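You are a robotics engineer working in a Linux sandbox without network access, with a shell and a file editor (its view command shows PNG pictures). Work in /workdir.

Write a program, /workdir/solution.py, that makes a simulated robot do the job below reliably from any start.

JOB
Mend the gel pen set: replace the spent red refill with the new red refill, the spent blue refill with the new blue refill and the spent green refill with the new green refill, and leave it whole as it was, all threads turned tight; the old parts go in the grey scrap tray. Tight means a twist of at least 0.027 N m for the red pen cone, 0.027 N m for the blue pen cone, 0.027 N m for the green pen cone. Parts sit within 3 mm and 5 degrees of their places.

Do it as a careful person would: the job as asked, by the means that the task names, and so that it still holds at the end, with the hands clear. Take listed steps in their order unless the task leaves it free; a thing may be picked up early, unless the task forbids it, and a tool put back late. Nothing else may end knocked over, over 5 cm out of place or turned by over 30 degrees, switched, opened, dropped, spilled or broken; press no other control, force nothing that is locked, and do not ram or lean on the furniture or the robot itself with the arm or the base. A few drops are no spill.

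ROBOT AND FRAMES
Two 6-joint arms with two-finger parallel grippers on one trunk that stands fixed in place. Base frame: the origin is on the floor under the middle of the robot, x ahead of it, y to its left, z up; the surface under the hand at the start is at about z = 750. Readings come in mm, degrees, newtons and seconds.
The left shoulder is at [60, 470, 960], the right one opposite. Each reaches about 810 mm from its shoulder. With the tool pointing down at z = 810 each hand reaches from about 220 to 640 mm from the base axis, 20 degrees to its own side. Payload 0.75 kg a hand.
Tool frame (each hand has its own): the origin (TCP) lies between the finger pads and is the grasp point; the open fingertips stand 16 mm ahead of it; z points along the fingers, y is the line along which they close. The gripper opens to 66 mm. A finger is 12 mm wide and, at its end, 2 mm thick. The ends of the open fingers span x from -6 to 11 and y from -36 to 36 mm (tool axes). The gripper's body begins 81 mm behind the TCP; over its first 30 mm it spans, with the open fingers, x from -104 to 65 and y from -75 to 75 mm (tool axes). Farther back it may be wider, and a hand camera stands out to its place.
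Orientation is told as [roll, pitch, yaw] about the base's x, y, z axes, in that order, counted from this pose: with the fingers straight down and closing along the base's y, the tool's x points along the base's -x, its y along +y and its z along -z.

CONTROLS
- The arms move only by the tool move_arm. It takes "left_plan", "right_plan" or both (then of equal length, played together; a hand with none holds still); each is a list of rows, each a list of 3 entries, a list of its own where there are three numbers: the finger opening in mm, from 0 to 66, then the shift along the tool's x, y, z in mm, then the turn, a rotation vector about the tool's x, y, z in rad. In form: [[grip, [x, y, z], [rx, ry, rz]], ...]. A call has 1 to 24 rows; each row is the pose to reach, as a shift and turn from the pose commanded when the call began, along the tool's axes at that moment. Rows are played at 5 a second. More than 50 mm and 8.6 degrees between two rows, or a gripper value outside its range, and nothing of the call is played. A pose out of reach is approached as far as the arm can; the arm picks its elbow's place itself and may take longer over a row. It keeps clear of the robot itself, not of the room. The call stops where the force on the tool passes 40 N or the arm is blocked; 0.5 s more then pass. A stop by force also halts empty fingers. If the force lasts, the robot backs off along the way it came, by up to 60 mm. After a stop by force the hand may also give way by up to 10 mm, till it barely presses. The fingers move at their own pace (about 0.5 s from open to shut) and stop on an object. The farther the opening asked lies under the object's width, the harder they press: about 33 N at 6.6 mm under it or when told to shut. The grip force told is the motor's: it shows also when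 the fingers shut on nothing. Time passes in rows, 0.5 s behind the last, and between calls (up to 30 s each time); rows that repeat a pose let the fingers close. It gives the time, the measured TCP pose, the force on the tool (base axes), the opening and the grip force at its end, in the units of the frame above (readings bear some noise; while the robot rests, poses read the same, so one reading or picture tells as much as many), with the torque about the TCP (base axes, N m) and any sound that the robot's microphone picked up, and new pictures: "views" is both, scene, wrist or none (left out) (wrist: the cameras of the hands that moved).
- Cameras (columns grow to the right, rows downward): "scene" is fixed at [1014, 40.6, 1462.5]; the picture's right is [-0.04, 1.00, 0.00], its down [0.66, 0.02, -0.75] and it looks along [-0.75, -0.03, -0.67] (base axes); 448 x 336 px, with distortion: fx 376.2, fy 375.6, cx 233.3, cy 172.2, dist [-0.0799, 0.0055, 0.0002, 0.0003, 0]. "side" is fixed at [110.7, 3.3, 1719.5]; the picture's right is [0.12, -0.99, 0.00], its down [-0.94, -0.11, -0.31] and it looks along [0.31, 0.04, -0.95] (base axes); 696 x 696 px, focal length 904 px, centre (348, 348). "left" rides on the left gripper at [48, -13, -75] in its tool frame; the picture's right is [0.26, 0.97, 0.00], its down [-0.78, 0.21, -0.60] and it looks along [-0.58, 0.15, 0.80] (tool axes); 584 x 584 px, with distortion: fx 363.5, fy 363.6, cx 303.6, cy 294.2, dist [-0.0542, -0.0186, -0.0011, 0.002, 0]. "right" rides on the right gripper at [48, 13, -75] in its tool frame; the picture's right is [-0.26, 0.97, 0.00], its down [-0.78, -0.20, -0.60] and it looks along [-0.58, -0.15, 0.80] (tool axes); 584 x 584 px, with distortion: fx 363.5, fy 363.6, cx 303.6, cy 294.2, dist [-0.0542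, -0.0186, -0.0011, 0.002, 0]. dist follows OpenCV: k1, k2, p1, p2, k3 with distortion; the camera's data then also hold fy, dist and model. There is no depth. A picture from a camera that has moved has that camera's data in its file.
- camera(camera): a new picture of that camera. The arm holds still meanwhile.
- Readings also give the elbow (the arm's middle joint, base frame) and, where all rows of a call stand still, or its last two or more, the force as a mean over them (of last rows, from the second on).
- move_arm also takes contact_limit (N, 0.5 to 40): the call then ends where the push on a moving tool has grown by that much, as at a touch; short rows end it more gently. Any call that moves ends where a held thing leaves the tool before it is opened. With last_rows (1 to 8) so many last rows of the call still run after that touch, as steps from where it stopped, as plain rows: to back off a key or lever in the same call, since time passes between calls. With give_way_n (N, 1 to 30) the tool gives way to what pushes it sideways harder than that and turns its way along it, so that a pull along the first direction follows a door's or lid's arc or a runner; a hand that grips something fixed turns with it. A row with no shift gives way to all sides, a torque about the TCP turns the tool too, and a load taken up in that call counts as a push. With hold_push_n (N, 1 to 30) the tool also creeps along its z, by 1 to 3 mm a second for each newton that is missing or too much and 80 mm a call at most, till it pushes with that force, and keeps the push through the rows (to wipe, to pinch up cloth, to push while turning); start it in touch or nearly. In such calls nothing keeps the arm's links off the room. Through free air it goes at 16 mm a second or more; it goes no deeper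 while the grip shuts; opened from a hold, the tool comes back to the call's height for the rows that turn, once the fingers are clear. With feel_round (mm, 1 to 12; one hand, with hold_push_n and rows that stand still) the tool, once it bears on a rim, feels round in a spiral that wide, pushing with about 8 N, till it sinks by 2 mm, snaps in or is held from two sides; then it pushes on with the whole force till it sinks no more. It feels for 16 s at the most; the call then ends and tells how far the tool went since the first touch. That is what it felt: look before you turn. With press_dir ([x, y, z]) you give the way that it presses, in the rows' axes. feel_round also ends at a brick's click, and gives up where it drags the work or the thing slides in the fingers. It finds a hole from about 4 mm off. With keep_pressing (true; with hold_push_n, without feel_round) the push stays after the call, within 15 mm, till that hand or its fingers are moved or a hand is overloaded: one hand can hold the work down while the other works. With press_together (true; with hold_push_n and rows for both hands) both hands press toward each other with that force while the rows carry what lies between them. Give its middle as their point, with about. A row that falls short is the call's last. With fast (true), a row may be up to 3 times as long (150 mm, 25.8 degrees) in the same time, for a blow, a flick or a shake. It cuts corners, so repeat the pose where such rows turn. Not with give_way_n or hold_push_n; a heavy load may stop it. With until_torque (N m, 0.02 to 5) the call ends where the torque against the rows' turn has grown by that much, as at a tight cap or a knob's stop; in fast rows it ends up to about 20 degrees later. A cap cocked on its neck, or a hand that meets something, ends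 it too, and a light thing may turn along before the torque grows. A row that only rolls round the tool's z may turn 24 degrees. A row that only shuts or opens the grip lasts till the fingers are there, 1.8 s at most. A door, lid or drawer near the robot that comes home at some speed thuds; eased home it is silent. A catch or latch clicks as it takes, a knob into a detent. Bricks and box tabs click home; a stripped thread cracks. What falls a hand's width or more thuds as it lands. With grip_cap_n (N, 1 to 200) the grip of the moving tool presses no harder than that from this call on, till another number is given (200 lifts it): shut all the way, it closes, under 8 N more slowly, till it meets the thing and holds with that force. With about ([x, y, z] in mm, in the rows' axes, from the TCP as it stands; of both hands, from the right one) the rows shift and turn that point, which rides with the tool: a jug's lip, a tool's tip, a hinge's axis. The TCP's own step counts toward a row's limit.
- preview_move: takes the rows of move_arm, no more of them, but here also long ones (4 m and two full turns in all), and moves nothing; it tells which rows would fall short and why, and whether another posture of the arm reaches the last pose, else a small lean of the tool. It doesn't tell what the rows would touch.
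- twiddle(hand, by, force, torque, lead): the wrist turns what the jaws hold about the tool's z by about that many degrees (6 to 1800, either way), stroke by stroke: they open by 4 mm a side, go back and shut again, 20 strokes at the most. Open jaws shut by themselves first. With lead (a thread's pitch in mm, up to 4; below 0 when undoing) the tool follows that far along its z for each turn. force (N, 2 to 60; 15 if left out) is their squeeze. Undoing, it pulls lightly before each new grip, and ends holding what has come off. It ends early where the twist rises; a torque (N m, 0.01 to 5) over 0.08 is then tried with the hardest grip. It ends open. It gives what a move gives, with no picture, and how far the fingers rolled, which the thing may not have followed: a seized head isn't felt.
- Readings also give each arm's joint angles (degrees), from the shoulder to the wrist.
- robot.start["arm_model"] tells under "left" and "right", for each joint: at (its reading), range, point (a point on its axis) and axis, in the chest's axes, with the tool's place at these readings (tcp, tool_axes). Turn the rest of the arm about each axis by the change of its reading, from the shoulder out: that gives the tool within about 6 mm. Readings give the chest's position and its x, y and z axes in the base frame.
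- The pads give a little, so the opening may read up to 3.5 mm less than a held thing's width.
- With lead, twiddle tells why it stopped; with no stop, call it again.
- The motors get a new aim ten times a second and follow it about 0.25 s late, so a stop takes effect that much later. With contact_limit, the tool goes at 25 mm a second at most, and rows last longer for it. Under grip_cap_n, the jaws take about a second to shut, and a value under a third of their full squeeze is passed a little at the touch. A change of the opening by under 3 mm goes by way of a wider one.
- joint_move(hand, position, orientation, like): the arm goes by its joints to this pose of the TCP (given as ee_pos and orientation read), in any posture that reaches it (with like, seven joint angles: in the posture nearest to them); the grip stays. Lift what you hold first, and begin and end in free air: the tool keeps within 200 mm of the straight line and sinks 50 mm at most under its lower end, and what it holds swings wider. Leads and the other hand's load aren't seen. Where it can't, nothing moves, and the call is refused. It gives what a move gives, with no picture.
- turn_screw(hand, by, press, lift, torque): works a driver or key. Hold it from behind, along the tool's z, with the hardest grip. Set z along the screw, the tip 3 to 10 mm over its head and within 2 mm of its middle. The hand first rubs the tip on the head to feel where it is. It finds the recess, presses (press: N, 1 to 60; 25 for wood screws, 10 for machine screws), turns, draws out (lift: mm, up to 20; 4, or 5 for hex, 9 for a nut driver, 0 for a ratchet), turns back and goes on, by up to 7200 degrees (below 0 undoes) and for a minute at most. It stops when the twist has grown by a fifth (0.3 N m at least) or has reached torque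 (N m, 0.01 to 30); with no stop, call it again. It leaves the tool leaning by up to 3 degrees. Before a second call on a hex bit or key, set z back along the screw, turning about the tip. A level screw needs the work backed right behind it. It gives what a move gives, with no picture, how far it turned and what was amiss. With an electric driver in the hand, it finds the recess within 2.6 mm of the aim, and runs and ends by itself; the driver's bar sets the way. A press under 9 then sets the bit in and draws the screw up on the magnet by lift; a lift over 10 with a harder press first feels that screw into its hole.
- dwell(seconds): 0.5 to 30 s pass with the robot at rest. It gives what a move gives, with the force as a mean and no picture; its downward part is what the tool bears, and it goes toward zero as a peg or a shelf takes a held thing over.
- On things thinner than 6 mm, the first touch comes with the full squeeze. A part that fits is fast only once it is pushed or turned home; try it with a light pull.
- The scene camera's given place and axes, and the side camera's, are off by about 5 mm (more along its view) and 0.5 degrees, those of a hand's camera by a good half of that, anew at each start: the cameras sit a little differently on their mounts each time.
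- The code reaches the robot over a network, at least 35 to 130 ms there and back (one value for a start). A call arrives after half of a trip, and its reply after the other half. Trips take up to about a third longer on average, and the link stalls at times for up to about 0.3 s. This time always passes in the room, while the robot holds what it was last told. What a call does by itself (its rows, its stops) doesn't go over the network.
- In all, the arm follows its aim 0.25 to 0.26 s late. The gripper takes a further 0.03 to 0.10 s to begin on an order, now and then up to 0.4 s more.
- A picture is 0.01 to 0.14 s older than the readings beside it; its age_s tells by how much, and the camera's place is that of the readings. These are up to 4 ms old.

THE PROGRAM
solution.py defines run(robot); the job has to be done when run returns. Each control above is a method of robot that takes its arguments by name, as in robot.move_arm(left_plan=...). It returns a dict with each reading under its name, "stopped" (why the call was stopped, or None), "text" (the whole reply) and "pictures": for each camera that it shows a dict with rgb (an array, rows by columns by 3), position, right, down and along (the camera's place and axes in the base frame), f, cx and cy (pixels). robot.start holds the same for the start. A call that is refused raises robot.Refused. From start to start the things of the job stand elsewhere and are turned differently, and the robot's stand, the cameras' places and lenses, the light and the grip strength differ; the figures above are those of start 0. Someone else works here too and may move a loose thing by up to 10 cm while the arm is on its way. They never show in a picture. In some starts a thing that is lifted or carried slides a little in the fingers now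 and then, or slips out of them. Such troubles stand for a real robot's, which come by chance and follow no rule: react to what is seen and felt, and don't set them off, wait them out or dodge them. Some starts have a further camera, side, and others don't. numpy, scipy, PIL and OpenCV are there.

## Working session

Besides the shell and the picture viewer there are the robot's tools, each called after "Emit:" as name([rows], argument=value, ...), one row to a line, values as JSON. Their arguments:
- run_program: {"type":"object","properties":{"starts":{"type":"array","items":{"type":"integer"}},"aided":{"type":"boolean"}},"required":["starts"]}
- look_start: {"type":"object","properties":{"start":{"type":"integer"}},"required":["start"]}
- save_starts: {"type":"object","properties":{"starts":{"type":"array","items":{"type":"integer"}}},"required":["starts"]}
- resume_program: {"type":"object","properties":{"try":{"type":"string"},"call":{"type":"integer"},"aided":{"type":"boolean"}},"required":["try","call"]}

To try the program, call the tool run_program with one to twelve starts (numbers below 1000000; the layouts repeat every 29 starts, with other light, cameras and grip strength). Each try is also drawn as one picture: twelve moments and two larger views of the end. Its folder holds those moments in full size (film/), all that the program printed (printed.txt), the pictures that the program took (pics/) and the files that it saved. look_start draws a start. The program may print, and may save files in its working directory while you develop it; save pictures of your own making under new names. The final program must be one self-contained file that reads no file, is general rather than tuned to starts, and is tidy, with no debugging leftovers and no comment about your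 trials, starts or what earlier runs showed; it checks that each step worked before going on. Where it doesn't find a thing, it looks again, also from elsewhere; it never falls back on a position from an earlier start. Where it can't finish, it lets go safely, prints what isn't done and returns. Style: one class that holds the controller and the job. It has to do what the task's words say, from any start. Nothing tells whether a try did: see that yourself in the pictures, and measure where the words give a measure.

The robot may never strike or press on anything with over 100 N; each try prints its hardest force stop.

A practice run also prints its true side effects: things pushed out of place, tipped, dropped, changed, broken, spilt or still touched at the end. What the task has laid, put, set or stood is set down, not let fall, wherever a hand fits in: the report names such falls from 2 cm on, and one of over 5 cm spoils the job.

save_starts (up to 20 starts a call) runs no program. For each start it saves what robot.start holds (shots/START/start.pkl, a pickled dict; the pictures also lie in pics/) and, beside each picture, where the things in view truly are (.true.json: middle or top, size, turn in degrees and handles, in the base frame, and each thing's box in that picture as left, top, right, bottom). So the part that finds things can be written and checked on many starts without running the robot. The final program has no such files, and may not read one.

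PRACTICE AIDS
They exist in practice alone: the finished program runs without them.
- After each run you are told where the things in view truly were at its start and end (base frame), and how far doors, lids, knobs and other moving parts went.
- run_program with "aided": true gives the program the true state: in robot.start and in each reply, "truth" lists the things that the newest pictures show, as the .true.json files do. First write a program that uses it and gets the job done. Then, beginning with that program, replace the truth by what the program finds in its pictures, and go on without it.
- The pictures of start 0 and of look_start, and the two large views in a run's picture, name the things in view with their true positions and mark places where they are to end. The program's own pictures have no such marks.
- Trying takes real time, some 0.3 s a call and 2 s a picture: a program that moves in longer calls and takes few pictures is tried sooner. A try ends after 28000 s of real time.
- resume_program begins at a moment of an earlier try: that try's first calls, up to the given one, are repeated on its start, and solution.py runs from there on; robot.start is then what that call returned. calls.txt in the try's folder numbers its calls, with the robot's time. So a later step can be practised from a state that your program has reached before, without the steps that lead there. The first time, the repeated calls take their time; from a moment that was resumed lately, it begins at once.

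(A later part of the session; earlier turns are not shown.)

```bash
cd /workdir && wc -l pen.py && sed -n 1,420p pen.py
```

```text
1350 pen.py
import cv2
import numpy as np
from scipy.spatial import ConvexHull
from scipy.spatial.transform import Rotation

COLOURS = ("red", "blue", "green")
VIVID = {"red": 0.35, "green": 0.21, "blue": 0.3}
HANDS = ("left", "right")
EX, EY, EZ = np.eye(3)
DOWN = np.diag([-1.0, 1.0, -1.0])
SHOULDER = {"left": np.array([60.0, 470.0, 960.0]), "right": np.array([60.0, -470.0, 960.0])}
UPPER_ARM, FOREARM, WRIST = np.array([59.55, 0.0, 300.0]), 300.0, 199.7
LAG_UP = np.radians([0.18, 0.55, 0.42, 0.12, 0.2, 0.25])
LAG_DOWN = np.radians([-0.12, -1.0, -0.3, -0.15, -0.2, -0.15])
DRIFT = np.radians([0.1, 0.1, 0.12, 0.3, 0.3, 0.3])
READING_SIGN = {"left": np.array([-1, 1, 1, -1, 1, -1]), "right": np.ones(6)}
FINGER = ConvexHull([[x, y, z] for z, xs, ys in ((16.5, (-1.5, 9), (0, 2.5)), (1.8, (-6.3, 12.5), (1.2, 9.5)), (-14, (-12, 15), (2.6, 17)),
                                               (-62, (-22, 20), (7, 40))) for x in xs for y in ys]).equations

BOARD, STAND, RING = 759.0, 804.0, 12.8
HOLE = {"red": 70.0, "blue": 0.0, "green": -70.0}
LENGTH = {"barrel": 121.0, "cap": 37.0, "cone": 19.4, "refill": 128.0, "spent": 128.0}
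WIDTH = {"barrel": (5.5, 11.5), "cap": (10.0, 13.0), "cone": (7.0, 9.9), "refill": (2.0, 5.5), "spent": (0.9, 5.0)}
SEAT = {"cap": 111.0, "cone": 113.0, "refill": 8.0, "spent": 8.0}
CLIP = -8.5 * EY
THREAD, LEAD = 722.0, 1.5 / 360
TIGHT, FRICTION = 0.027, 0.018
CELL = 2.0
GRID = np.stack(np.meshgrid(np.arange(200, 580, CELL), np.arange(-480, 480, CELL), indexing="ij"), -1)
# For the search: blur, heights over the board that show the colour, and heights that do not.
PROFILE = {"pen": (4.0, (45, 45, 94, 104, 114, 130, 152), (70, 178)), "refill": (2.0, (46, 58, 70, 82, 94, 108), (25, 135)),
           "cap": (2.5, (32, 36), (20, 50)), "cone": (2.0, (3, 9, 15), (-12, 30))}

SIDE = {"left": 1, "right": -1}
PADS, TIPS, PINCH = np.array([[3.0, 0, 11.0], [2.0, 0, 14.0], [4.0, 0, 12.0]])
TRAVEL, CLEAR = 950.0, 920.0
WORK, PARKING = (330, 70), {"cap": (285, 225), "cone": (285, 175)}
TWIST_GRIP = 22


def turn(vector):
    return Rotation.from_rotvec(vector).as_matrix()


def turn_of(matrix):
    return Rotation.from_matrix(matrix).as_rotvec()


def unit(v):
    return v / np.linalg.norm(v)


def skew(v):
    return np.array([[0, -v[2], v[1]], [v[2], 0, -v[0]], [-v[1], v[0], 0.0]])


def tool_axes(azimuth, tilt=0.0, roll=0.0):
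    """Tool axes leaning by tilt from straight down toward azimuth, then rolled about the tool (degrees)."""
    return turn(EZ * np.radians(azimuth)) @ turn(-EY * np.radians(tilt)) @ DOWN @ turn(EZ * np.radians(roll))


UPRIGHT, HOLDING = tool_axes(92), tool_axes(45, 82)


def forward(hand, q):
    """Tool axes, tool place, and the joints' twists (velocity at the origin, spin) for joint angles q."""
    R, p, twists = np.eye(3), SHOULDER[hand], []
    for angle, axis, link in zip(q, (EZ, EY, EY, EZ, EY, EZ), (0 * EZ, UPPER_ARM, FOREARM * EZ, 0 * EZ, 0 * EZ, WRIST * EZ)):
        w = R @ axis
        twists.append(np.r_[skew(p) @ w, w])
        k = skew(axis)
        R = R @ (np.eye(3) + np.sin(angle) * k + (1 - np.cos(angle)) * k @ k)
        p = p + R @ link
    return R, p, np.array(twists).T


def inverse(hand, R, p, near):
    """Joint angles nearest to near for a tool pose; the arm is stretched toward a pose that is too far."""
    w = p - R[:, 2] * WRIST - SHOULDER[hand]
    upper, offset = np.linalg.norm(UPPER_ARM), np.arctan2(UPPER_ARM[0], UPPER_ARM[2])
    bend = np.arccos(np.clip((w @ w - upper ** 2 - FOREARM ** 2) / (2 * upper * FOREARM), -1, 1))
    lean = np.arctan2(np.hypot(w[0], w[1]), w[2]) - np.arctan2(FOREARM * np.sin(bend), upper + FOREARM * np.cos(bend))
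    arm = [np.arctan2(w[1], w[0]), lean - offset, bend + offset]
    M = (turn(EZ * arm[0]) @ turn(EY * (lean + bend))).T @ R
    options = []
    for s in (1, -1):
        q = np.r_[arm, np.arctan2(s * M[1, 2], s * M[0, 2]), s * np.arccos(np.clip(M[2, 2], -1, 1)), np.arctan2(s * M[2, 1], -s * M[2, 0])]
        options.append(near + (q - near + np.pi) % (2 * np.pi) - np.pi)
    return min(options, key=lambda q: np.abs(q - near).sum())


def posture(hand, R, p):
    """Joint angles for a tool pose with the wrist bent the usual way."""
    q = inverse(hand, R, p, np.zeros(6))
    q = q if q[4] > 0 else q * [1, 1, 1, 1, -1, 1] + [0, 0, 0, np.pi, 0, np.pi]
    return (q + np.pi) % (2 * np.pi) - np.pi


def azimuth_of(v):
    return np.degrees(np.arctan2(v[1], v[0]))


def tint(rgb, colour):
    """How purely pixels show a colour. The orange of wood does not count as red; a bluish green counts as green."""
    r, g, b = np.moveaxis(rgb, -1, 0)
    if colour == "red":
        excess = r - np.maximum(b, 2 * g - b)
    elif colour == "green":
        excess = g - np.maximum(r, 0.45 * r + 0.55 * b)
    else:
        excess = b - np.maximum(r, g)
    return np.maximum(excess, 0) / (rgb.max(-1) + 8.0)


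def warmth(rgb):
    return (rgb[..., 0] - rgb[..., 2]) / (rgb[..., 0] + rgb[..., 2] + 10)


def pixels(view, X):
    z = np.maximum(X[:, 2], 1e-3)
    x, y = X[:, 0] / z, X[:, 1] / z
    k1, k2, p1, p2, k3 = view["dist"]
    r2 = np.minimum(x * x + y * y, 2.0)
    k = 1 + k1 * r2 + k2 * r2 ** 2 + k3 * r2 ** 3
    return np.c_[x * k + 2 * p1 * x * y + p2 * (r2 + 2 * x * x), y * k + p1 * (r2 + 2 * y * y) + 2 * p2 * x * y] * view["f"] + view["c"]


def rays(view, u):
    K = np.array([[view["f"][0], 0, view["c"][0]], [0, view["f"][1], view["c"][1]], [0, 0, 1]])
    n = cv2.undistortPointsIter(np.array(u, float).reshape(-1, 1, 2), K, view["dist"], None, None, (3, 30, 1e-7)).reshape(-1, 2)
    return np.c_[n, np.ones(len(n))]


def sample(image, u):
    return cv2.remap(image, u[..., 0].astype(np.float32), u[..., 1].astype(np.float32), cv2.INTER_LINEAR, borderMode=cv2.BORDER_REPLICATE)


def sides(eye, z0, r0, z1, r1, n):
    """Outline samples (point, tangent, outward) on both sides of a cone frustum about z, as seen from eye."""
    slope = (r1 - r0) / (z1 - z0)
    c = (r0 + slope * (eye[2] - z0)) / max(np.hypot(eye[0], eye[1]), 1e-6)
    if abs(c) > 0.9:
        return np.zeros((0, 9))
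    k, rows = (np.arange(n) + 0.5) / n, []
    for a in np.arctan2(eye[1], eye[0]) + np.arccos(c) * np.array([1, -1]):
        e = np.array([np.cos(a), np.sin(a), 0])
        rows.append(np.c_[np.outer(r0 + (r1 - r0) * k, e) + np.outer(z0 + (z1 - z0) * k, EZ), np.tile(e * slope + EZ, (n, 1)), np.tile(e, (n, 1))])
    return np.vstack(rows)


def rim(eye, z, r, out, n, free=False):
    """Outline samples on the circle that ends a coloured stretch; out is +1 at its top, -1 at its foot, 0 for a flat ring."""
    half, k = np.arccos(min(r / max(np.hypot(eye[0], eye[1]), 1e-6), 1.0)), np.linspace(-1, 1, n)
    if out == 0:
        a = k * np.pi * (1 - 1 / n)
    elif free and (eye[2] - z) * out > 0:
        a = np.pi + k * (np.pi - half) * 0.8
    else:
        a = k * half * 0.7
    a = a + np.arctan2(eye[1], eye[0])
    e = np.c_[np.cos(a), np.sin(a), 0 * a]
    return np.c_[e * r + z * EZ, -e[:, 1], e[:, 0], 0 * a, e if out == 0 else np.tile(out * EZ, (n, 1))]


def finger_outline(opening):
    rows = []
    for side in (1, -1):
        mirror, base = np.array([1.0, side, 1.0]), EY * opening / 2
        for a, b, out, n in (([6.8, 0, 15.9], [1.0, 0, 15.9], -EY, 8), ([-1.9, 0.3, 13.0], [-11.4, 2.85, -14.0], -EY, 14),
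                             ([9.3, 3.75, 13.7], [11.7, 8.8, 1.8], EX + 0.3 * EZ, 12)):
            a, b = (a + base) * mirror, (b + base) * mirror
            rows.append(np.c_[np.linspace(a, b, n), np.tile(unit(b - a), (n, 1)), np.tile(out * mirror, (n, 1))])
    return np.vstack(rows)


def find_edges(view, u, normal, colour, reach):
    """Offsets along the normals (pixels) of the nearest edges that lead out of a colour (None: out of black)."""
    span = int(np.ceil(reach.max()))
    s = np.arange(-span - 3, span + 8.01, 0.5)
    line, along = u[:, None] + s[None, :, None] * normal[:, None], np.c_[-normal[:, 1], normal[:, 0]][:, None]
    rgb = sum(sample(view["rgb"], line + k * along) for k in (-1, 0, 1)) / 3
    level = -np.log(rgb.max(-1) + 15) / 2 if colour is None else tint(rgb, colour)
    step = level[:, 4:-18] - level[:, 8:-14]
    if colour:
        step = step * (level[:, 2:-20] > VIVID[colour])
    away = np.abs(s[6:-16]) / reach[:, None]
    step = step * (away <= 1)
    k, i = (step * (1 - 0.4 * away)).argmax(1), np.arange(len(u))
    strong = step[i, k] > 0.12
    if colour:
        beyond = level[i[:, None], k[:, None] + np.arange(9, 19)] - level[i, k + 22][:, None]
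        sheen = np.cumprod(beyond > 0.13, 1).sum(1) * (rgb[i, k + 9].max(1) > 1.1 * rgb[i, k + 2].max(1))
        k = k + np.where(sheen > 0, np.minimum(sheen + 2, 10), 0)
    window = rgb[i[:, None], k[:, None] + np.arange(13)]
    inside, outside = window[:, :2].mean(1), window[:, -2:].mean(1)
    if colour is None:
        window, telling = window - inside[:, None], outside - inside
    else:
        inside = inside / np.linalg.norm(inside, axis=1)[:, None].clip(1e-6)
        telling = outside - inside * (inside * outside).sum(1)[:, None]
    contrast = (telling ** 2).sum(1)
    share = np.clip((window * telling[:, None]).sum(2) / contrast[:, None].clip(1e-6), 0, 1)
    offset = s[k + 6] + 3 - 0.5 * (share[:, 1:-1].sum(1) + 0.5 * (share[:, 0] + share[:, -1]))
    if colour:
        offset = np.where(sheen > 0, s[k + 6] + 0.25, offset)
    return offset, strong & ((contrast > 12 ** 2) | (colour is not None and sheen > 0))


def blur(image, mm):
    return cv2.GaussianBlur(image, (0, 0), mm / CELL)


def shifted(image, offset):
    return cv2.warpAffine(image, np.float32([[1, 0, -offset[1] / CELL], [0, 1, -offset[0] / CELL]]), image.shape[::-1])


def peak(score):
    at = np.unravel_index(score.argmax(), score.shape)
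    return score[at], GRID[at]


def require(condition, trouble):
    if not condition:
        raise RuntimeError(trouble)


class PenMender:
    """The right hand holds the barrel and draws the spent refill; the left hand works on the barrel's top."""

    def __init__(self, robot):
        self.robot = robot
        self.standing, self.shaken, self.sounds = None, False, ""
        self.work, self.grey = None, None
        self.wound, self.fast, self.lost, self.spots = dict.fromkeys(COLOURS, THREAD), set(), set(), {}
        self.nodes, self.cov = {}, np.zeros((0, 0))
        self.arm = {}
        for h in HANDS:
            self.arm[h] = dict(q=np.zeros(6), grip=66.0, up=LAG_UP.copy(), down=LAG_DOWN.copy(), drag=[])
            self.add(h, None, None, None, np.radians([1.2, 0.5, 0.6, 3.0, 1.2, 3.0]))
        self.read(robot.start)
        for h in HANDS:
            self.arm[h]["aim"] = self.arm[h]["q"].copy()
            for axis, value in zip(np.eye(3), self.pose(h)[1]):
                self.assume(h, 0 * EZ, axis, value, 4.0)
        for name, picture in robot.start["pictures"].items():
            U, _, Vt = np.linalg.svd(np.array([picture["right"], picture["down"], picture["along"]], float).T)
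            R, p = U @ Vt, np.array(picture["position"], float)
            if name in HANDS:
                Rh, ph = self.pose(name)
                self.add(name + " camera", name, Rh.T @ R, Rh.T @ (p - ph), self.spread(3.0, 0.3))
            else:
                self.add(name + " camera", None, R, p, self.spread(6.0, 0.5))

    # estimate
    @staticmethod
    def spread(mm, degrees):
        return np.r_[np.broadcast_to(mm, 3), np.radians(np.broadcast_to(degrees, 3))]

    def add(self, name, parent, R, p, sigma):
        if name not in self.nodes:
            n = len(self.cov)
            self.nodes[name] = dict(at=slice(n, n + 6), dq=np.zeros(6))
            self.cov = np.pad(self.cov, (0, 6))
        node = self.nodes[name]
        node.update(parent=parent, R=R, p=p)
        self.cov[node["at"], :] = self.cov[:, node["at"]] = 0
        self.loosen(name, sigma)

    def loosen(self, name, sigma):
        at = self.nodes[name]["at"]
        self.cov[at, at] += np.diag(np.square(sigma))

    def attach(self, name, parent, sigma):
        R, p = self.relative(name, parent)
        self.add(name, parent, R, p, sigma)

    def locate(self, name):
        """Axes, place and state-to-twist matrix of a node. Its errors are shifts and turns along its own axes."""
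        if name is None:
            return np.eye(3), np.zeros(3), np.zeros((6, len(self.cov)))
        node = self.nodes[name]
        R, p, J = self.locate(node["parent"])
        if name in HANDS:
            R, p, J[:, node["at"]] = forward(name, self.arm[name]["q"] + node["dq"])
        else:
            R, p = R @ node["R"], p + R @ node["p"]
            J[:, node["at"]] = np.block([[R, skew(p) @ R], [0 * R, R]])
        return R, p, J

    def pose(self, name):
        return self.locate(name)[:2]

    def point(self, name, z):
        R, p = self.pose(name)
        return p + R[:, 2] * z

    def relative(self, name, frame):
        (R, p), (Rf, pf) = self.pose(name), self.pose(frame)
        return Rf.T @ R, Rf.T @ (p - pf)

    def snapshot(self):
        return {name: dict(node) for name, node in self.nodes.items()}, self.cov.copy()

    def restore(self, snapshot):
        self.nodes, self.cov = {name: dict(node) for name, node in snapshot[0].items()}, snapshot[1].copy()

    def shift_state(self, prior, x):
        for name, old in prior.items():
            node, d = self.nodes[name], x[old["at"]]
            if name in HANDS:
                node["dq"] = old["dq"] + d
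            else:
                node["R"], node["p"] = old["R"] @ turn(d[3:]), old["p"] + old["R"] @ d[:3]

    def assume(self, name, local, direction, value, sigma, frame=None):
        """Take in that a point of a node lies at value along a direction; the direction may ride with another node."""
        R, p, J = self.locate(name)
        at = p + R @ local
        row = np.r_[direction, np.cross(at, direction)] @ (J - self.locate(frame)[2])
        gain = self.cov @ row / (row @ self.cov @ row + sigma ** 2)
        self.shift_state(self.snapshot()[0], gain * (value - direction @ at))
        self.cov = self.cov - np.outer(gain, row @ self.cov)

    def sighted(self, view, name, points, places):
        """Take in that a view shows points of a node where it would show these places."""
        R, p = self.pose(view["camera"])
        for local, ray in zip(points, (places - p) @ R):
            for side in (EX, EY):
                R, p = self.pose(view["camera"])
                normal = R @ unit(np.cross(ray, side))
                self.assume(name, local, normal, normal @ p, 2.5, view["camera"])

    def may_have_slid(self, name, mm, degrees):
        """Allow for a held part's sliding and pivoting between the pads."""
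        node = self.nodes[name]
        ways = np.array([np.r_[EX * mm, 0 * EX], np.r_[EZ * mm, 0 * EX], np.r_[np.cross(EY, node["p"] - 10 * EZ), EY] * np.radians(degrees)])
        ways = np.c_[ways[:, :3] @ node["R"], ways[:, 3:] @ node["R"]]
        self.cov[node["at"], node["at"]] += ways.T @ ways

    def outline(self, name, eye):
        """(colour, samples) of the outline of a node, in its own frame, for a camera at eye."""
        if name in HANDS:
            return [(None, finger_outline(self.arm[name]["width"]))]
        if name == "stand":
            return [(c, rim(eye - y * EY, 0, RING, 0, 28) + np.r_[y * EY, np.zeros(6)]) for c, y in HOLE.items()]
        (colour, kind), parent = name.split(), self.nodes[name]["parent"]
        if kind == "barrel":
            rows = [sides(eye, 80.6, 5.37, 110.7, 5.37, 10), rim(eye, 80.6, 5.37, -1, 7), rim(eye, 110.7, 5.37, 1, 7)]
            if parent != "stand":
                rows += [sides(eye, 1, 4.6, 7, 4.6, 4), rim(eye, 0, 4.6, -1, 7)]
        elif kind == "refill" and parent == colour + " barrel":
            rows = [sides(eye, 22, 2.45, 66, 2.45, 10), sides(eye, 113.5, 1.7, 117, 1.7, 3), rim(eye, 19.2, 2.45, -1, 7)]
        elif kind == "refill":
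            low = 40 if parent is None else 19.2
            rows = [sides(eye, low + 2, 2.45, 110, 2.45, 20), sides(eye, 113, 1.7, 117, 1.7, 2), rim(eye, 117.5, 1.7, 1, 3), rim(eye, low, 2.45, -1, 7)]
        elif kind == "spent":
            rows = [sides(eye, 113, 1.7, 117, 1.7, 3), rim(eye, 117.5, 1.7, 1, 3)]
        elif kind == "cap":
            rows = [sides(eye, 31, 5.7, 36, 5.7, 4), rim(eye, 31, 5.7, -1, 7), rim(eye, 37, 5.2, 1, 9, True)]
            if parent != colour + " barrel" and unit(eye[:2]) @ unit(CLIP[:2]) > 0.7:
                rows.append(sides(eye - CLIP, 6, 0.75, 24, 0.75, 5) + np.r_[CLIP, np.zeros(6)])
        elif kind == "cone":
            rows = [sides(eye, 0.5, 4.8, 7, 4.8, 5), sides(eye, 9, 4.45, 18.5, 1.9, 7), rim(eye, 0, 4.8, -1, 13, parent in HANDS), rim(eye, 19.4, 1.65, 1, 5, True)]
        return [(colour, np.vstack(rows))]

    def hidden(self, eye, points):
        """Which points lie behind a finger as seen from eye."""
        behind = np.zeros(len(points), bool)
        for hand in HANDS:
            R, p = self.pose(hand)
            for side in (1, -1):
                axes = R * [1, side, 1]
                start = FINGER[:, :3] @ ((eye - p) @ axes - EY * self.arm[hand]["width"] / 2) + FINGER[:, 3] - 0.3
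                rate = (points - eye) @ axes @ FINGER[:, :3].T + 1e-9
                behind |= np.where(rate < 0, -start / rate, 0).max(1) < np.where(rate > 0, -start / rate, 1).min(1).clip(max=1)
        return behind

    def overlaps(self, eye, points, barrel):
        """Which points lie in front of or behind the rubber of a barrel as seen from eye."""
        ways = (points - eye) / np.linalg.norm(points - eye, axis=1)[:, None]
        return np.min([np.linalg.norm(np.cross(ways, self.point(barrel, z) - eye), axis=1) for z in np.linspace(81, 110, 6)], 0) < 7

    def measure(self, view, name, limit):
        """Compare one node's outline with a picture: state rows, offsets in pixels, which were found, normals, pixels."""
        (Rc, pc, Jc), (R, p, J) = self.locate(view["camera"]), self.locate(name)
        out = [(np.zeros((0, len(self.cov))), np.zeros(0), np.zeros(0, bool), np.zeros((0, 2)), np.zeros((0, 2)))]
        for colour, samples in self.outline(name, R.T @ (pc - p)):
            world = samples[:, :3] @ R.T + p
            X, M = (world - pc) @ Rc, R.T @ Rc
            u = pixels(view, X)
            keep = (X[:, 2] > 20) & (np.abs(X[:, :2]).max(1) < 1.1 * X[:, 2]) & (u > 4).all(1) & (u < np.array(view["rgb"].shape[1::-1]) - 5).all(1)
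            if colour:
                keep &= ~self.hidden(pc, world)
            if name.endswith("refill") and self.parent(name) in HANDS:
                keep &= ~self.overlaps(pc, world, colour + " barrel")
            if not keep.any():
                continue
            world, X, u, samples = world[keep], X[keep], u[keep], samples[keep]
            along, outward = (pixels(view, X + 0.05 * samples[:, k:k + 3] @ M) - u for k in (3, 6))
            normal = np.c_[along[:, 1], -along[:, 0]]
            normal *= (np.sign((normal * outward).sum(1)) / np.linalg.norm(normal, axis=1).clip(1e-9))[:, None]
            g = np.stack([((pixels(view, X + 0.01 * e) - u) * normal).sum(1) * 100 for e in Rc], 1)
            rows = np.c_[g, np.cross(world, g)] @ (J - Jc)
            reach = np.minimum(3 * np.sqrt(((rows @ self.cov) * rows).sum(1).clip(0)) + 3, limit)
            offset, found = find_edges(view, u, normal, colour, reach)
            if name.endswith("barrel") and self.parent(name) in HANDS:
                ring = self.project(view, self.hole(colour) + rim(EX, 0, RING, 0, 120)[:, :3])
                found &= np.linalg.norm((u + offset[:, None] * normal)[:, None] - ring, axis=2).min(1) > 2.5
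            out.append((rows, offset, found, normal, u))
        return [np.concatenate(part) for part in zip(*out)]

    def fit(self, sights):
        """Refine the estimate from (view, names) pairs; tell for each view and name how many outline samples agree.

        Each outline may also seem a little swollen and shifted in its picture."""
        prior, n = self.snapshot()[0], len(self.cov)
        pairs = [(view, name) for view, names in sights for name in names]
        cov = np.diag(np.r_[np.zeros(n), np.tile([0.5, 0.25, 0.25], len(pairs)) ** 2])
        cov[:n, :n], x = self.cov, np.zeros(len(cov))
        for limit in (30, 20, 12, 7, 4, 3, 3):
```

```bash
cd /workdir && sed -n 420,900p pen.py
```

```text
        for limit in (30, 20, 12, 7, 4, 3, 3):
            seen, blocks = [self.measure(view, name, limit) for view, name in pairs], []
            for k, (rows, offset, found, normal, _) in enumerate(seen):
                blocks.append(np.c_[rows, np.zeros((len(rows), 3 * len(pairs))), offset + rows @ x[:n]])
                blocks[k][:, n + 3 * k:n + 3 * k + 3] = np.c_[np.ones(len(rows)), normal]
                blocks[k] = blocks[k][found]
            rows, offsets = np.vstack(blocks)[:, :-1], np.vstack(blocks)[:, -1]
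            used = np.abs(rows).sum(0) > 0
            rows = rows[:, used]
            for scale in np.array([1, 0.5, 0.3, 0.25]) * limit:
                weight = 1 / (1 + ((offsets - rows @ x[used]) / scale) ** 2) ** 2 / max(0.7, limit / 6) ** 2
                information = (rows.T * weight) @ rows
                gain = cov[:, used] @ np.linalg.inv(np.eye(used.sum()) + information @ cov[np.ix_(used, used)])
                x = gain @ (rows.T @ (weight * offsets))
            self.shift_state(prior, x)
        cov = (cov - gain @ information @ cov[used])[:n, :n]
        self.cov = (cov + cov.T) / 2
        self.seen = [(view, name, m, x[n + 3 * k]) for k, ((view, name), m) in enumerate(zip(pairs, seen))]
        agree = {}
        for (_, name), block in zip(pairs, blocks):
            agree[name] = agree.get(name, 0) + int((np.abs(block[:, -1] - block[:, :-1] @ x) < 1.0).sum())
        return agree

    def view(self, camera, reply=None):
        picture = (reply or self.read(self.robot.camera(camera=camera)))["pictures"][camera]
        return dict(camera=camera + " camera", rgb=np.asarray(picture["rgb"], np.float32), dist=np.array(picture.get("dist", [0] * 5), float),
                    f=np.array([picture["f"], picture.get("fy", picture["f"])]), c=np.array([picture["cx"], picture["cy"]]))

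    # search
    def project(self, view, points):
        R, p = self.pose(view["camera"])
        return pixels(view, (points.reshape(-1, 3) - p) @ R).reshape(*points.shape[:-1], 2)

    def overhead(self, view, image, z, outside=0.0):
        """An image from a view, laid onto the level z over the bench."""
        u = self.project(view, np.dstack([GRID, np.full(GRID.shape[:2], z)])).astype(np.float32)
        return cv2.remap(image.astype(np.float32), u, None, cv2.INTER_LINEAR, borderValue=outside)

    def upright_score(self, view, image, kind):
        """For each place on the bench, how well an upright thing there would explain an image of its colour."""
        radius, showing, blank = PROFILE[kind]
        levels = [self.overhead(view, image, BOARD + z) for z in showing + blank]
        levels = np.maximum([blur(level, radius) - blur(level, 4 * radius) for level in levels], 0) + 0.002
        return np.mean(levels[:len(showing)] ** 0.25, 0) ** 2 - 0.3 * np.mean(levels[len(showing):] ** 0.5, 0)

    def seek_stand(self, view):
        """Score, place and turn of the likeliest row of three pens."""
        maps = {c: self.upright_score(view, tint(view["rgb"], c), "pen").clip(0) for c in COLOURS}
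        return max(((*peak(np.cbrt(np.prod([shifted(maps[c], turn(EZ * yaw)[:2, 1] * HOLE[c]) for c in COLOURS], 0))), yaw)
                    for yaw in np.radians(np.arange(-180, 180, 2))), key=lambda found: found[0])

    def seek_part(self, view, name):
        """Scores for an upright part, with the other things of its colour left out."""
        colour, kind = name.split()
        image = tint(view["rgb"], colour)
        ring = self.hole(colour) + np.outer([-1, 1], EZ)
        for ends in [ring] + [[self.point(other, 0), self.point(other, LENGTH[other.split()[1]])]
                              for other in self.nodes if other.startswith(colour) and other != name]:
            width = (32 if ends is ring else 20) * view["f"][0] / np.linalg.norm(ends - self.pose(view["camera"])[1], axis=1).min()
            cv2.line(image, *self.project(view, np.array(ends)).clip(-5000, 5000).astype(int).tolist(), 0, int(min(width, 200)) + 1)
        return self.upright_score(view, image, kind)

    def seek_tray(self, view):
        """Score, place and turn of the likeliest grey rectangle amid wood."""
        wood = self.overhead(view, warmth(cv2.GaussianBlur(view["rgb"], (0, 0), 0.7)), BOARD + 12, np.nan)
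        wood, seen, found = blur(np.nan_to_num(wood), 3), np.isfinite(wood).astype(np.float32), []
        for yaw in np.radians(np.arange(-90, 90, 3)):
            axes, steps = turn(EZ * yaw)[:2, :2], []
            for k, half, other in ((0, 90, 45), (1, 45, 90)):
                for out in (axes[:, k], -axes[:, k]):
                    step = (shifted(wood, 6 * out) - shifted(wood, -6 * out)).clip(-0.15, 0.15) * shifted(seen, 12 * out) * seen
                    steps.append(np.mean([shifted(step, out * half + axes[:, 1 - k] * other * t) for t in (-0.75, -0.25, 0.25, 0.75)], 0))
            found.append((*peak(np.mean(steps, 0) + np.min(steps, 0)), yaw))
        return max(found, key=lambda f: f[0])

    # arms
    def read(self, reply):
        self.reply = reply
        self.sounds += str(reply.get("heard") or "")
        for h in HANDS:
            if h + "_ee_pos" in reply:
                arm = self.arm[h]
                R = Rotation.from_euler("xyz", reply[h + "_orientation"], degrees=True).as_matrix() @ DOWN
                joints = np.radians(reply[h + "_joint angles"])[[0, 1, 3, 4, 5, 6]] * READING_SIGN[h]
                q = inverse(h, R, np.array(reply[h + "_ee_pos"], float), joints)
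                self.loosen(h, DRIFT * np.sqrt(np.abs(q - arm["q"]).clip(max=1.0)))
                arm.update(q=q, width=reply[h + "_width"], force=np.array(reply[h + "_force"]), torque=1000 * np.array(reply[h + "_ft_torque"]))
        return reply

    def play(self, hand, aims, grip=None, **options):
        """Command joint angles, a row each, with one opening for all rows or one for each; tell whether a torque ended it."""
        arm = self.arm[hand]
        grips = np.broadcast_to(arm["grip"] if grip is None else grip, len(aims))
        for k in range(0, len(aims), 24):
            R0, p0, _ = forward(hand, arm["aim"])
            rows = []
            for aim, opening in zip(aims[k:k + 24], grips[k:]):
                R, p, _ = forward(hand, aim)
                rows.append([float(opening), (R0.T @ (p - p0)).tolist(), turn_of(R0.T @ R).tolist()])
            stopped = self.read(self.robot.move_arm(**{hand + "_plan": rows}, **options))["stopped"]
            arm["aim"], arm["grip"] = arm["q"].copy() if stopped else aim, opening
            if stopped:
                require("until_torque" in options and "torque" in stopped, stopped)
                return True
        return False

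    def slack(self, hand):
        """The lead of the command at which the joints neither rise nor creep down."""
        return 0.57 * self.arm[hand]["up"] + 0.43 * self.arm[hand]["down"]

    def learn(self, hand, error):
        """Correct the leads by how far the joints have stayed off their goals."""
        arm = self.arm[hand]
        if self.push(hand) < 2.0:
            offset = np.clip(arm["up"] - LAG_UP + error, -0.035, 0.035)
            arm["up"], arm["down"] = LAG_UP + offset, LAG_DOWN + offset

    def follow(self, hand, path, learn=True, **options):
        """Lead the joints along a path of true angles, commanding ahead of each by its friction."""
        arm = self.arm[hand]
        aims, last, way = [], arm["q"], np.zeros(6)
        for q in np.array(path) - self.nodes[hand]["dq"]:
            going = np.abs(q - last) > np.radians(0.05)
            way, last = np.where(going, np.sign(q - last), way), np.where(going, q, last)
            aims.append(last + np.select([way > 0, way < 0], [arm["up"], arm["down"]], self.slack(hand)))
        self.play(hand, self.spaced(hand, aims), **options)
        if learn:
            if way[1] > 0:
                arm["drag"] = arm["drag"][-8:] + [self.bearing(hand)]
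            self.learn(hand, 0.85 * (last - arm["q"]) * np.abs(way))

    def spaced(self, hand, aims):
        """The aims, with rows put in where one would step too far."""
        out, last = [], self.arm[hand]["aim"]
        for q in aims:
            (R0, p0, _), (R, p, _) = forward(hand, last), forward(hand, q)
            n = int(max(np.linalg.norm(p - p0) / 44, np.degrees(np.linalg.norm(turn_of(R0.T @ R))) / 7.6)) + 1
            out += list(np.linspace(last, q, n + 1)[1:])
            last = q
        return out

    def joints(self, hand):
        return self.arm[hand]["q"] + self.nodes[hand]["dq"]

    def line(self, hand, q, R, p, step=25.0):
        """Joint angles that lead the tool from the posture q straight to a pose."""
        R0, p0, _ = forward(hand, q)
        spin, path = turn_of(R @ R0.T), [q]
        n = int(max(np.linalg.norm(p - p0) / step, np.degrees(np.linalg.norm(spin)) / 6)) + 1
        for k in np.arange(1, n + 1) / n:
            path.append(inverse(hand, turn(spin * k) @ R0, p0 + (p - p0) * k, path[-1]))
        return path[1:]

    def move(self, hand, R, *places, step=30.0, **options):
        path = [self.joints(hand)]
        for p in places:
            path += self.line(hand, path[-1], R, p, step)
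        self.follow(hand, path[1:], **options)

    def swing(self, hand, R, p, **options):
        """Change the posture by turning the wrist joints evenly while the tool point goes straight."""
        q0, goal = self.joints(hand), posture(hand, R, p)
        p0, path = forward(hand, q0)[1], []
        n = int(max(np.linalg.norm(p - p0) / 35, np.degrees(np.abs(goal - q0).max()) / 6)) + 1
        for k in np.arange(1, n + 1) / n:
            q = q0 + (goal - q0) * k
            for _ in range(4):
                _, at, twists = forward(hand, q)
                J = (twists[:3] - skew(at) @ twists[3:])[:, :3]
                q[:3] += J.T @ np.linalg.solve(J @ J.T + 400 * np.eye(3), p0 + (p - p0) * k - at)
            path.append(q)
        self.follow(hand, path + [q, q], **options)

    def sinking(self, hand, local):
        """The way that a point of the tool goes, for each millimetre down, when the shoulder alone lowers it; and the angle for that."""
        R, p, twists = forward(hand, self.joints(hand))
        way = twists[:3, 1] + np.cross(twists[3:, 1], p + R @ local)
        return way / -way[2], -1 / way[2]

    def steer(self, hand, local, goal, tolerance=(0.9, 0.9, 1.5), above=0.0, tries=8):
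        """Bring a point that rides with the tool to goal, or so far above that it would sink to goal, with the joints that stick least.

        The tolerances lie along the pads, across them, and upward. Tells how many steps it took."""
        arm, tolerance = self.arm[hand], np.array(tolerance)
        way_down = self.sinking(hand, local)[0]
        goal = goal - above * way_down
        for attempt in range(tries):
            R, p, twists = forward(hand, self.joints(hand))
            at, across = p + R @ local, unit(R[:, 1] * [1, 1, 0])
            axes = np.array([np.cross(across, EZ), across, EZ])
            axes[:2, 2] = axes[:2] @ way_down * (above > 0)
            miss = axes @ (goal - at)
            if (np.abs(miss) < tolerance).all():
                return attempt
            if np.hypot(*miss[:2]) > 4 or abs(miss[2]) > tolerance[2] + 0.5:
                self.move(hand, R, p + goal - at)
                continue
            J = axes @ (twists[:3] - skew(at) @ twists[3:]) / tolerance[:, None]
            ease = np.array([0.15, 0.0, 0.2, 1.0, 1.0, 20.0 if abs(miss[1]) < 1.5 and abs(local[0]) > 15 else 1.0]) ** 2
            wanted = miss / tolerance * (np.abs(miss) > 0.7 * tolerance)
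            step = 0.9 * ease * (J.T @ np.linalg.solve((J * ease) @ J.T + np.diag([300, 300, 3000]), wanted))
            if abs(miss[2]) > tolerance[2]:
                step[1] -= 0.7 * miss[2] * self.sinking(hand, local)[1]
            way = np.sign(step) * (np.linalg.norm(J * step, axis=0) > 0.25)
            goal_q = arm["q"] + step * np.abs(way)
            self.play(hand, [goal_q + np.select([way > 0, way < 0], [arm["up"], arm["down"]], self.slack(hand))])
            self.learn(hand, 0.6 * (goal_q - arm["q"]))
        return tries

    def bearing(self, hand):
        """The upward force on the tool, as the shoulder joint feels it."""
        arm = self.arm[hand]
        _, p, twists = forward(hand, arm["q"])
        way = twists[:3, 1] + np.cross(twists[3:, 1], p)
        return (arm["force"] @ way + arm["torque"] @ twists[3:, 1]) / way[2]

    def push(self, hand):
        """How much harder the tool bears down than it does when it sinks through free air."""
        return self.bearing(hand) - np.median(self.arm[hand]["drag"] or [5.0])

    def sink(self, hand, local, depth, force):
        """Lower a point of the tool by the shoulder alone, in small steps, until it has sunk by depth or pushes with a force."""
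        arm, rate = self.arm[hand], self.sinking(hand, local)[1]
        first, aim = arm["q"][1], self.relax(hand)
        aim[1] = first + arm["up"][1]
        for _ in range(int(depth / 2 + force) + 4):
            aim = aim + 2.0 * rate * np.eye(6)[1]
            self.play(hand, [aim])
            if arm["q"][1] - first > depth * rate or self.push(hand) > force:
                break

    def relax(self, hand):
        """The command that keeps a free arm where it is."""
        return self.arm[hand]["q"] + self.slack(hand)

    def set_down(self, hand, R, p, force=2.5, most=24.0, until=None):
        """Lower the tool to p and on in small steps until it pushes with a force or a sound is heard; tell whether it did."""
        self.move(hand, R, p + 3 * EZ, step=8)
        for depth in np.arange(0.0, most, 2.0):
            if self.push(hand) > force or (until and until in self.sounds):
                return True
            self.move(hand, R, p - depth * EZ, step=6, learn=False)
        return False

    # looking
    def sights(self, hands, names):
        """Pictures from hand cameras, each with the things to fit in it. From below, caps and cones are too dark to fit."""
        if self.standing:
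            self.assume(self.standing, 0 * EZ, EZ, BOARD, 0.3)
        names = list(dict.fromkeys(names))
        for name in names:
            if self.nodes[name]["parent"] in HANDS:
                self.may_have_slid(name, 0.3, 0.6)
        return [(self.view(h), [name for name in names if h == "left" or not name.endswith(("cap", "cone"))] + [h] * (self.arm[h]["width"] > 60))
                for h in hands]

    def sees(self, sights, name, least):
        """Fit the sights, provided that they show a thing about where it is thought to be."""
        before = self.snapshot()
        if self.fit(sights)[name] >= least:
            return True
        self.restore(before)
        return False

    def expect(self, hands, name, others=(), least=8):
        """Insist that a thing is seen about where it is thought to be; a second look allows for more error in the arms."""
        for _ in range(2):
            if self.sees(self.sights(hands, [name, *others]), name, least):
                return
            for hand in hands:
                self.loosen(hand, 1.5 * DRIFT)
        raise RuntimeError(f"the {name} is not where it was")

    def check_held(self, hand, name, hands, others=(), least=4):
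        """Insist that a part is still held, and find how it has slid or pivoted between the pads."""
        require(self.holds(hand, name), f"the {name} has left the fingers")
        whole = [name] + self.top(name)
        sights = self.sights(hands, whole + list(others))
        self.may_have_slid(name, 1.0, 1.0)
        self.loosen(name, self.spread(0, [0, 0, 8 * name.endswith("cap")]))
        before, best = self.snapshot(), None
        for slide, pivot in [(0, 0)] + [(mm, 0) for mm in (-14, -7, 7, 14)] + [(0, degrees) for degrees in (-14, -7, 7, 14)]:
            self.restore(before)
            node, spin = self.nodes[name], turn(EY * np.radians(pivot))
            node["R"], node["p"] = spin @ node["R"], PADS + spin @ (node["p"] - PADS + node["R"][:, 2] * slide)
            if slide or pivot:
                self.may_have_slid(name, 1.5, 2.0)
            agree = sum(count for part, count in self.fit(sights).items() if part in whole)
            agree -= (5 + 0.1 * agree) * bool(slide or pivot)
            if best is None or agree > best[0]:
                best = agree, self.snapshot()
        self.restore(best[1] if best[0] >= least else before)
        require(best[0] >= least, f"the {name} is not seen in the fingers")

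    def parent(self, name):
        return self.nodes[name]["parent"]

    def parts(self, parent):
        return [name for name, node in self.nodes.items() if node["parent"] == parent and name.startswith(COLOURS)]

    def top(self, barrel):
        """The cap on a barrel, as a list that is empty when there is none."""
        return [name for name in self.parts(barrel) if name.endswith("cap")]

    def landmarks(self):
        return ["stand"] + [name for barrel in self.parts("stand") for name in [barrel] + self.top(barrel)]

    def hole(self, colour):
        R, p = self.pose("stand")
        return p + R[:, 1] * HOLE[colour]

    def set_home(self, name, sigma):
        """From now on a part sits where it belongs."""
        colour, kind = name.split()
        if kind == "barrel":
            self.add(name, "stand", np.eye(3), np.array([0, HOLE[colour], -37.0]), sigma)
        else:
            self.add(name, colour + " barrel", np.eye(3), SEAT[kind] * EZ, sigma)

    def overlook(self, hand, place, aside=50, back=120, tilt=0):
        """A picture of the bench round a place from high up."""
        p = np.array([np.clip(place[0] - back, 260, 400), np.clip(place[1] * SIDE[hand] + aside, -60, 360) * SIDE[hand], 1040])
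        self.go(hand, tool_axes(-SIDE[hand] * 10, np.clip((place[0] - p[0]) / 6 + tilt, 0, 20)), p)
        return self.view(hand)

    def lookouts(self, hand, near):
        """Pictures of the bench round a place, each from elsewhere; then of all the bench that the hand can overlook."""
        for shift in ((50, 120, 0), (-10, 150, -12), (130, 190, -25), (50, 60, 5)):
            yield self.overlook(hand, near, *shift)
        for y in (-100, 40, 180, 320):
            yield self.overlook(hand, (400, SIDE[hand] * y), tilt=-15)

    def find_stand(self, hand, near, moved):
        for view in self.lookouts(hand, near):
            before = self.snapshot()
            score, place, yaw = self.seek_stand(view)
            if score < 0.2:
                continue
            R, p = turn(EZ * yaw), np.r_[place, STAND]
            if moved:
                self.add("stand", None, R, p, self.spread([30, 30, 0.2], [0, 0, 5]))
            points = np.array([[0, y, 55.0] for y in HOLE.values()])
            self.sighted(view, "stand", points, p + points @ R.T)
            if sum(self.fit([(view, self.landmarks())]).values()) > 60:
                if self.arm[hand]["width"] > 60:
                    self.fit([(view, [hand])])
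                return
            self.restore(before)
        raise RuntimeError("the pen stand is not found")

    def find_part(self, name, near):
        """Find a refill in its block, or a cap or cone that stands on the board; tell whether it was found."""
        for view in self.lookouts("left", near):
            scores, before = self.seek_part(view, name), self.snapshot()
            for _ in range(3):
                score, place = peak(scores)
                if score < 0.12:
                    break
                self.add(name, None, np.eye(3), np.r_[place, BOARD], self.spread([2.5, 2.5, 0.2], [0.5, 0.5, 10]))
                if self.sees([(view, [name])], name, 22 if name.endswith("refill") else 12):
                    return True
                scores[np.linalg.norm(GRID - place, axis=2) < 25] = 0
            if name in before[0]:
                self.nodes[name].update(before[0][name])
        return False

    def find_tray(self, near):
        for view in self.lookouts("right", near):
            score, place, yaw = self.seek_tray(view)
            if score > 0.15:
                self.add("tray", None, turn(EZ * yaw), np.r_[place, BOARD + 4], self.spread(0, 0))
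                self.grey = np.median(self.tray_floor(view))
                return
        raise RuntimeError("the scrap tray is not found")

    def tray_floor(self, view):
        """How warm in colour the places look where the floor of the tray should show."""
        R, p = self.pose("tray")
        points = p + np.mgrid[-66:67:12, -24:25:8, :1].reshape(3, -1).T @ R.T
        (Rc, eye), u = self.pose(view["camera"]), self.project(view, points)
        shown = ((points - eye) @ Rc[:, 2] > 20) & (u > 2).all(1) & (u < np.array(view["rgb"].shape[1::-1]) - 3).all(1) & ~self.hidden(eye, points)
        return sample(warmth(cv2.GaussianBlur(view["rgb"], (0, 0), 2)), u[None])[0][shown]

    def survey(self):
        views = {camera: self.view(camera, self.robot.start) for camera in self.robot.start["pictures"]}
        tray = max(map(self.seek_tray, views.values()), key=lambda found: found[0])[1]
        score, place, yaw = self.seek_stand(views["scene"])
        known = score > 0.2
        self.add("stand", None, turn(EZ * yaw), np.r_[place if known else GRID.mean((0, 1)), STAND], self.spread([10, 10, 0.2], [0, 0, 2]))
        for c in COLOURS:
            self.set_home(c + " barrel", self.spread([0.2, 0.2, 0.1], [0.3, 0.3, 0]))
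            for kind in ("cap", "cone", "spent"):
                self.set_home(f"{c} {kind}", self.spread(0.1, 0))
        self.find_stand("left", self.point("stand", 0) + 60 * EY, not known)
        beside = self.point("stand", 0) + [-80, 170, 0]
        for c in COLOURS:
            require(self.find_part(c + " refill", beside), f"the new {c} refill is not found")
        self.rest("left")
        self.find_stand("right", self.point("stand", 0), False)
        self.find_tray(tray)
        self.work = self.clear_spot(WORK, 35)

    def clear_spot(self, wish, room):
        """The place on the board nearest to a wish that has room round it."""
        free = GRID[..., 0] > 260
        for name in ["stand", "tray"] + self.parts(None):
            R, p = self.pose(name)
            half = {"stand": (32, 115), "tray": (90, 45)}.get(name, (22, 22) if name.endswith("refill") else (6, 6))
            free &= np.linalg.norm((np.abs((GRID - p[:2]) @ R[:2, :2]) - half).clip(0), axis=2) > room
        return np.r_[peak(np.where(free, -np.linalg.norm(GRID - wish, axis=2), -np.inf))[1], BOARD]

    # handling
    def safe_height(self, hand):
        """The height of the tool at which it, and what it holds, passes over everything on the bench."""
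        return max([TRAVEL] + [CLEAR + self.pose(hand)[1][2] - self.point(name, 0)[2] for name in self.parts(hand)])

    def rise(self, hand):
        """Lift a hand to a safe height; an empty one draws back along its fingers as it goes."""
        R, p = self.pose(hand)
        lift, back = self.safe_height(hand) - p[2], -R[:, 2] * [1, 1, 0] * (not self.parts(hand))
        if lift > 10:
            self.move(hand, R, p + 25 * back + 4 * EZ, p + 55 * back + min(lift, 20) * EZ, p + 70 * back + lift * EZ)

    def go(self, hand, R, p, grip=None):
        """Take a hand over the things on the bench to a pose, unless it is there."""
        R0, p0 = self.pose(hand)
        if np.linalg.norm(p - p0) > 8 or np.linalg.norm(turn_of(R0.T @ R)) > 0.1 or grip not in (None, self.arm[hand]["grip"]):
            self.rise(hand)
            self.swing(hand, R, p, grip=grip)

    def rest(self, hand):
        self.go(hand, UPRIGHT if hand == "left" else tool_axes(40, 20), np.array([300.0, SIDE[hand] * 260.0, max(1010, self.safe_height(hand))]))

    def fingers(self, hand, opening, **options):
        """Take the load off the arm, then move the fingers."""
        self.play(hand, [self.relax(hand)] * 3, [self.arm[hand]["grip"]] * 2 + [opening], **options)

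    def holds(self, hand, name):
        low, high = WIDTH[name.split()[1]]
        return low < self.arm[hand]["width"] < high

    def close_on(self, hand, local, name, height, force=200, tolerance=(0.9, 0.9, 1.4)):
        """Shut the fingers on an upright part at a height along it. Their width tells when they are too low or too high."""
        opening = self.arm[hand]["grip"]
        for _ in range(3):
            self.steer(hand, local, self.point(name, height), tolerance)
            self.fingers(hand, 0, grip_cap_n=force)
            if self.holds(hand, name):
                return
            width = self.arm[hand]["width"]
            self.fingers(hand, opening)
            if width < 0.45:
                break
            self.nodes[name]["p"] = self.nodes[name]["p"] + 2.5 * np.sign(width - np.mean(WIDTH[name.split()[1]])) * EZ
        raise RuntimeError(f"the fingers miss the {name}")

    def hold(self, hand, name, height):
        """From now on a part, gripped at a height along it, rides with a hand."""
        R, p = self.relative(name, hand)
        at = (p + R[:, 2] * height) * [1, 0, 1]
        R = turn(np.cross(R[:, 2], unit(R[:, 2] * [1, 0, 1]))) @ R
        self.add(name, hand, R, at - R[:, 2] * height, self.spread(0.3, [0.4, 0.4, 10 * name.endswith("cap")]))
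        self.may_have_slid(name, 1.0, 1.0)

    def carrying(self, hand, name, R, foot, axis=EZ):
        """The tool pose near the axes R that puts a held part's foot at a place and its axis along a direction."""
        Rp, pp = self.relative(name, hand)
        for _ in range(2):
            R = turn(np.cross((R @ Rp)[:, 2], axis)) @ R
        return R, foot - R @ pp

    def mouth(self, name):
        """The middle of the opening that a part's foot has to enter or go over."""
        colour, kind = name.split()
        return self.hole(colour) if kind == "barrel" else self.point(colour + " barrel", LENGTH["barrel"])

    def seat(self, hand, name, axes, hands, others, tolerance, depth, force=2.5):
        """Lead the foot of a held part into or over its opening by depth, trying again where it lands on the rim."""
        def aim(height):
            return self.carrying(hand, name, axes, self.mouth(name) + height * EZ, self.pose(others[0])[0][:, 2])
```

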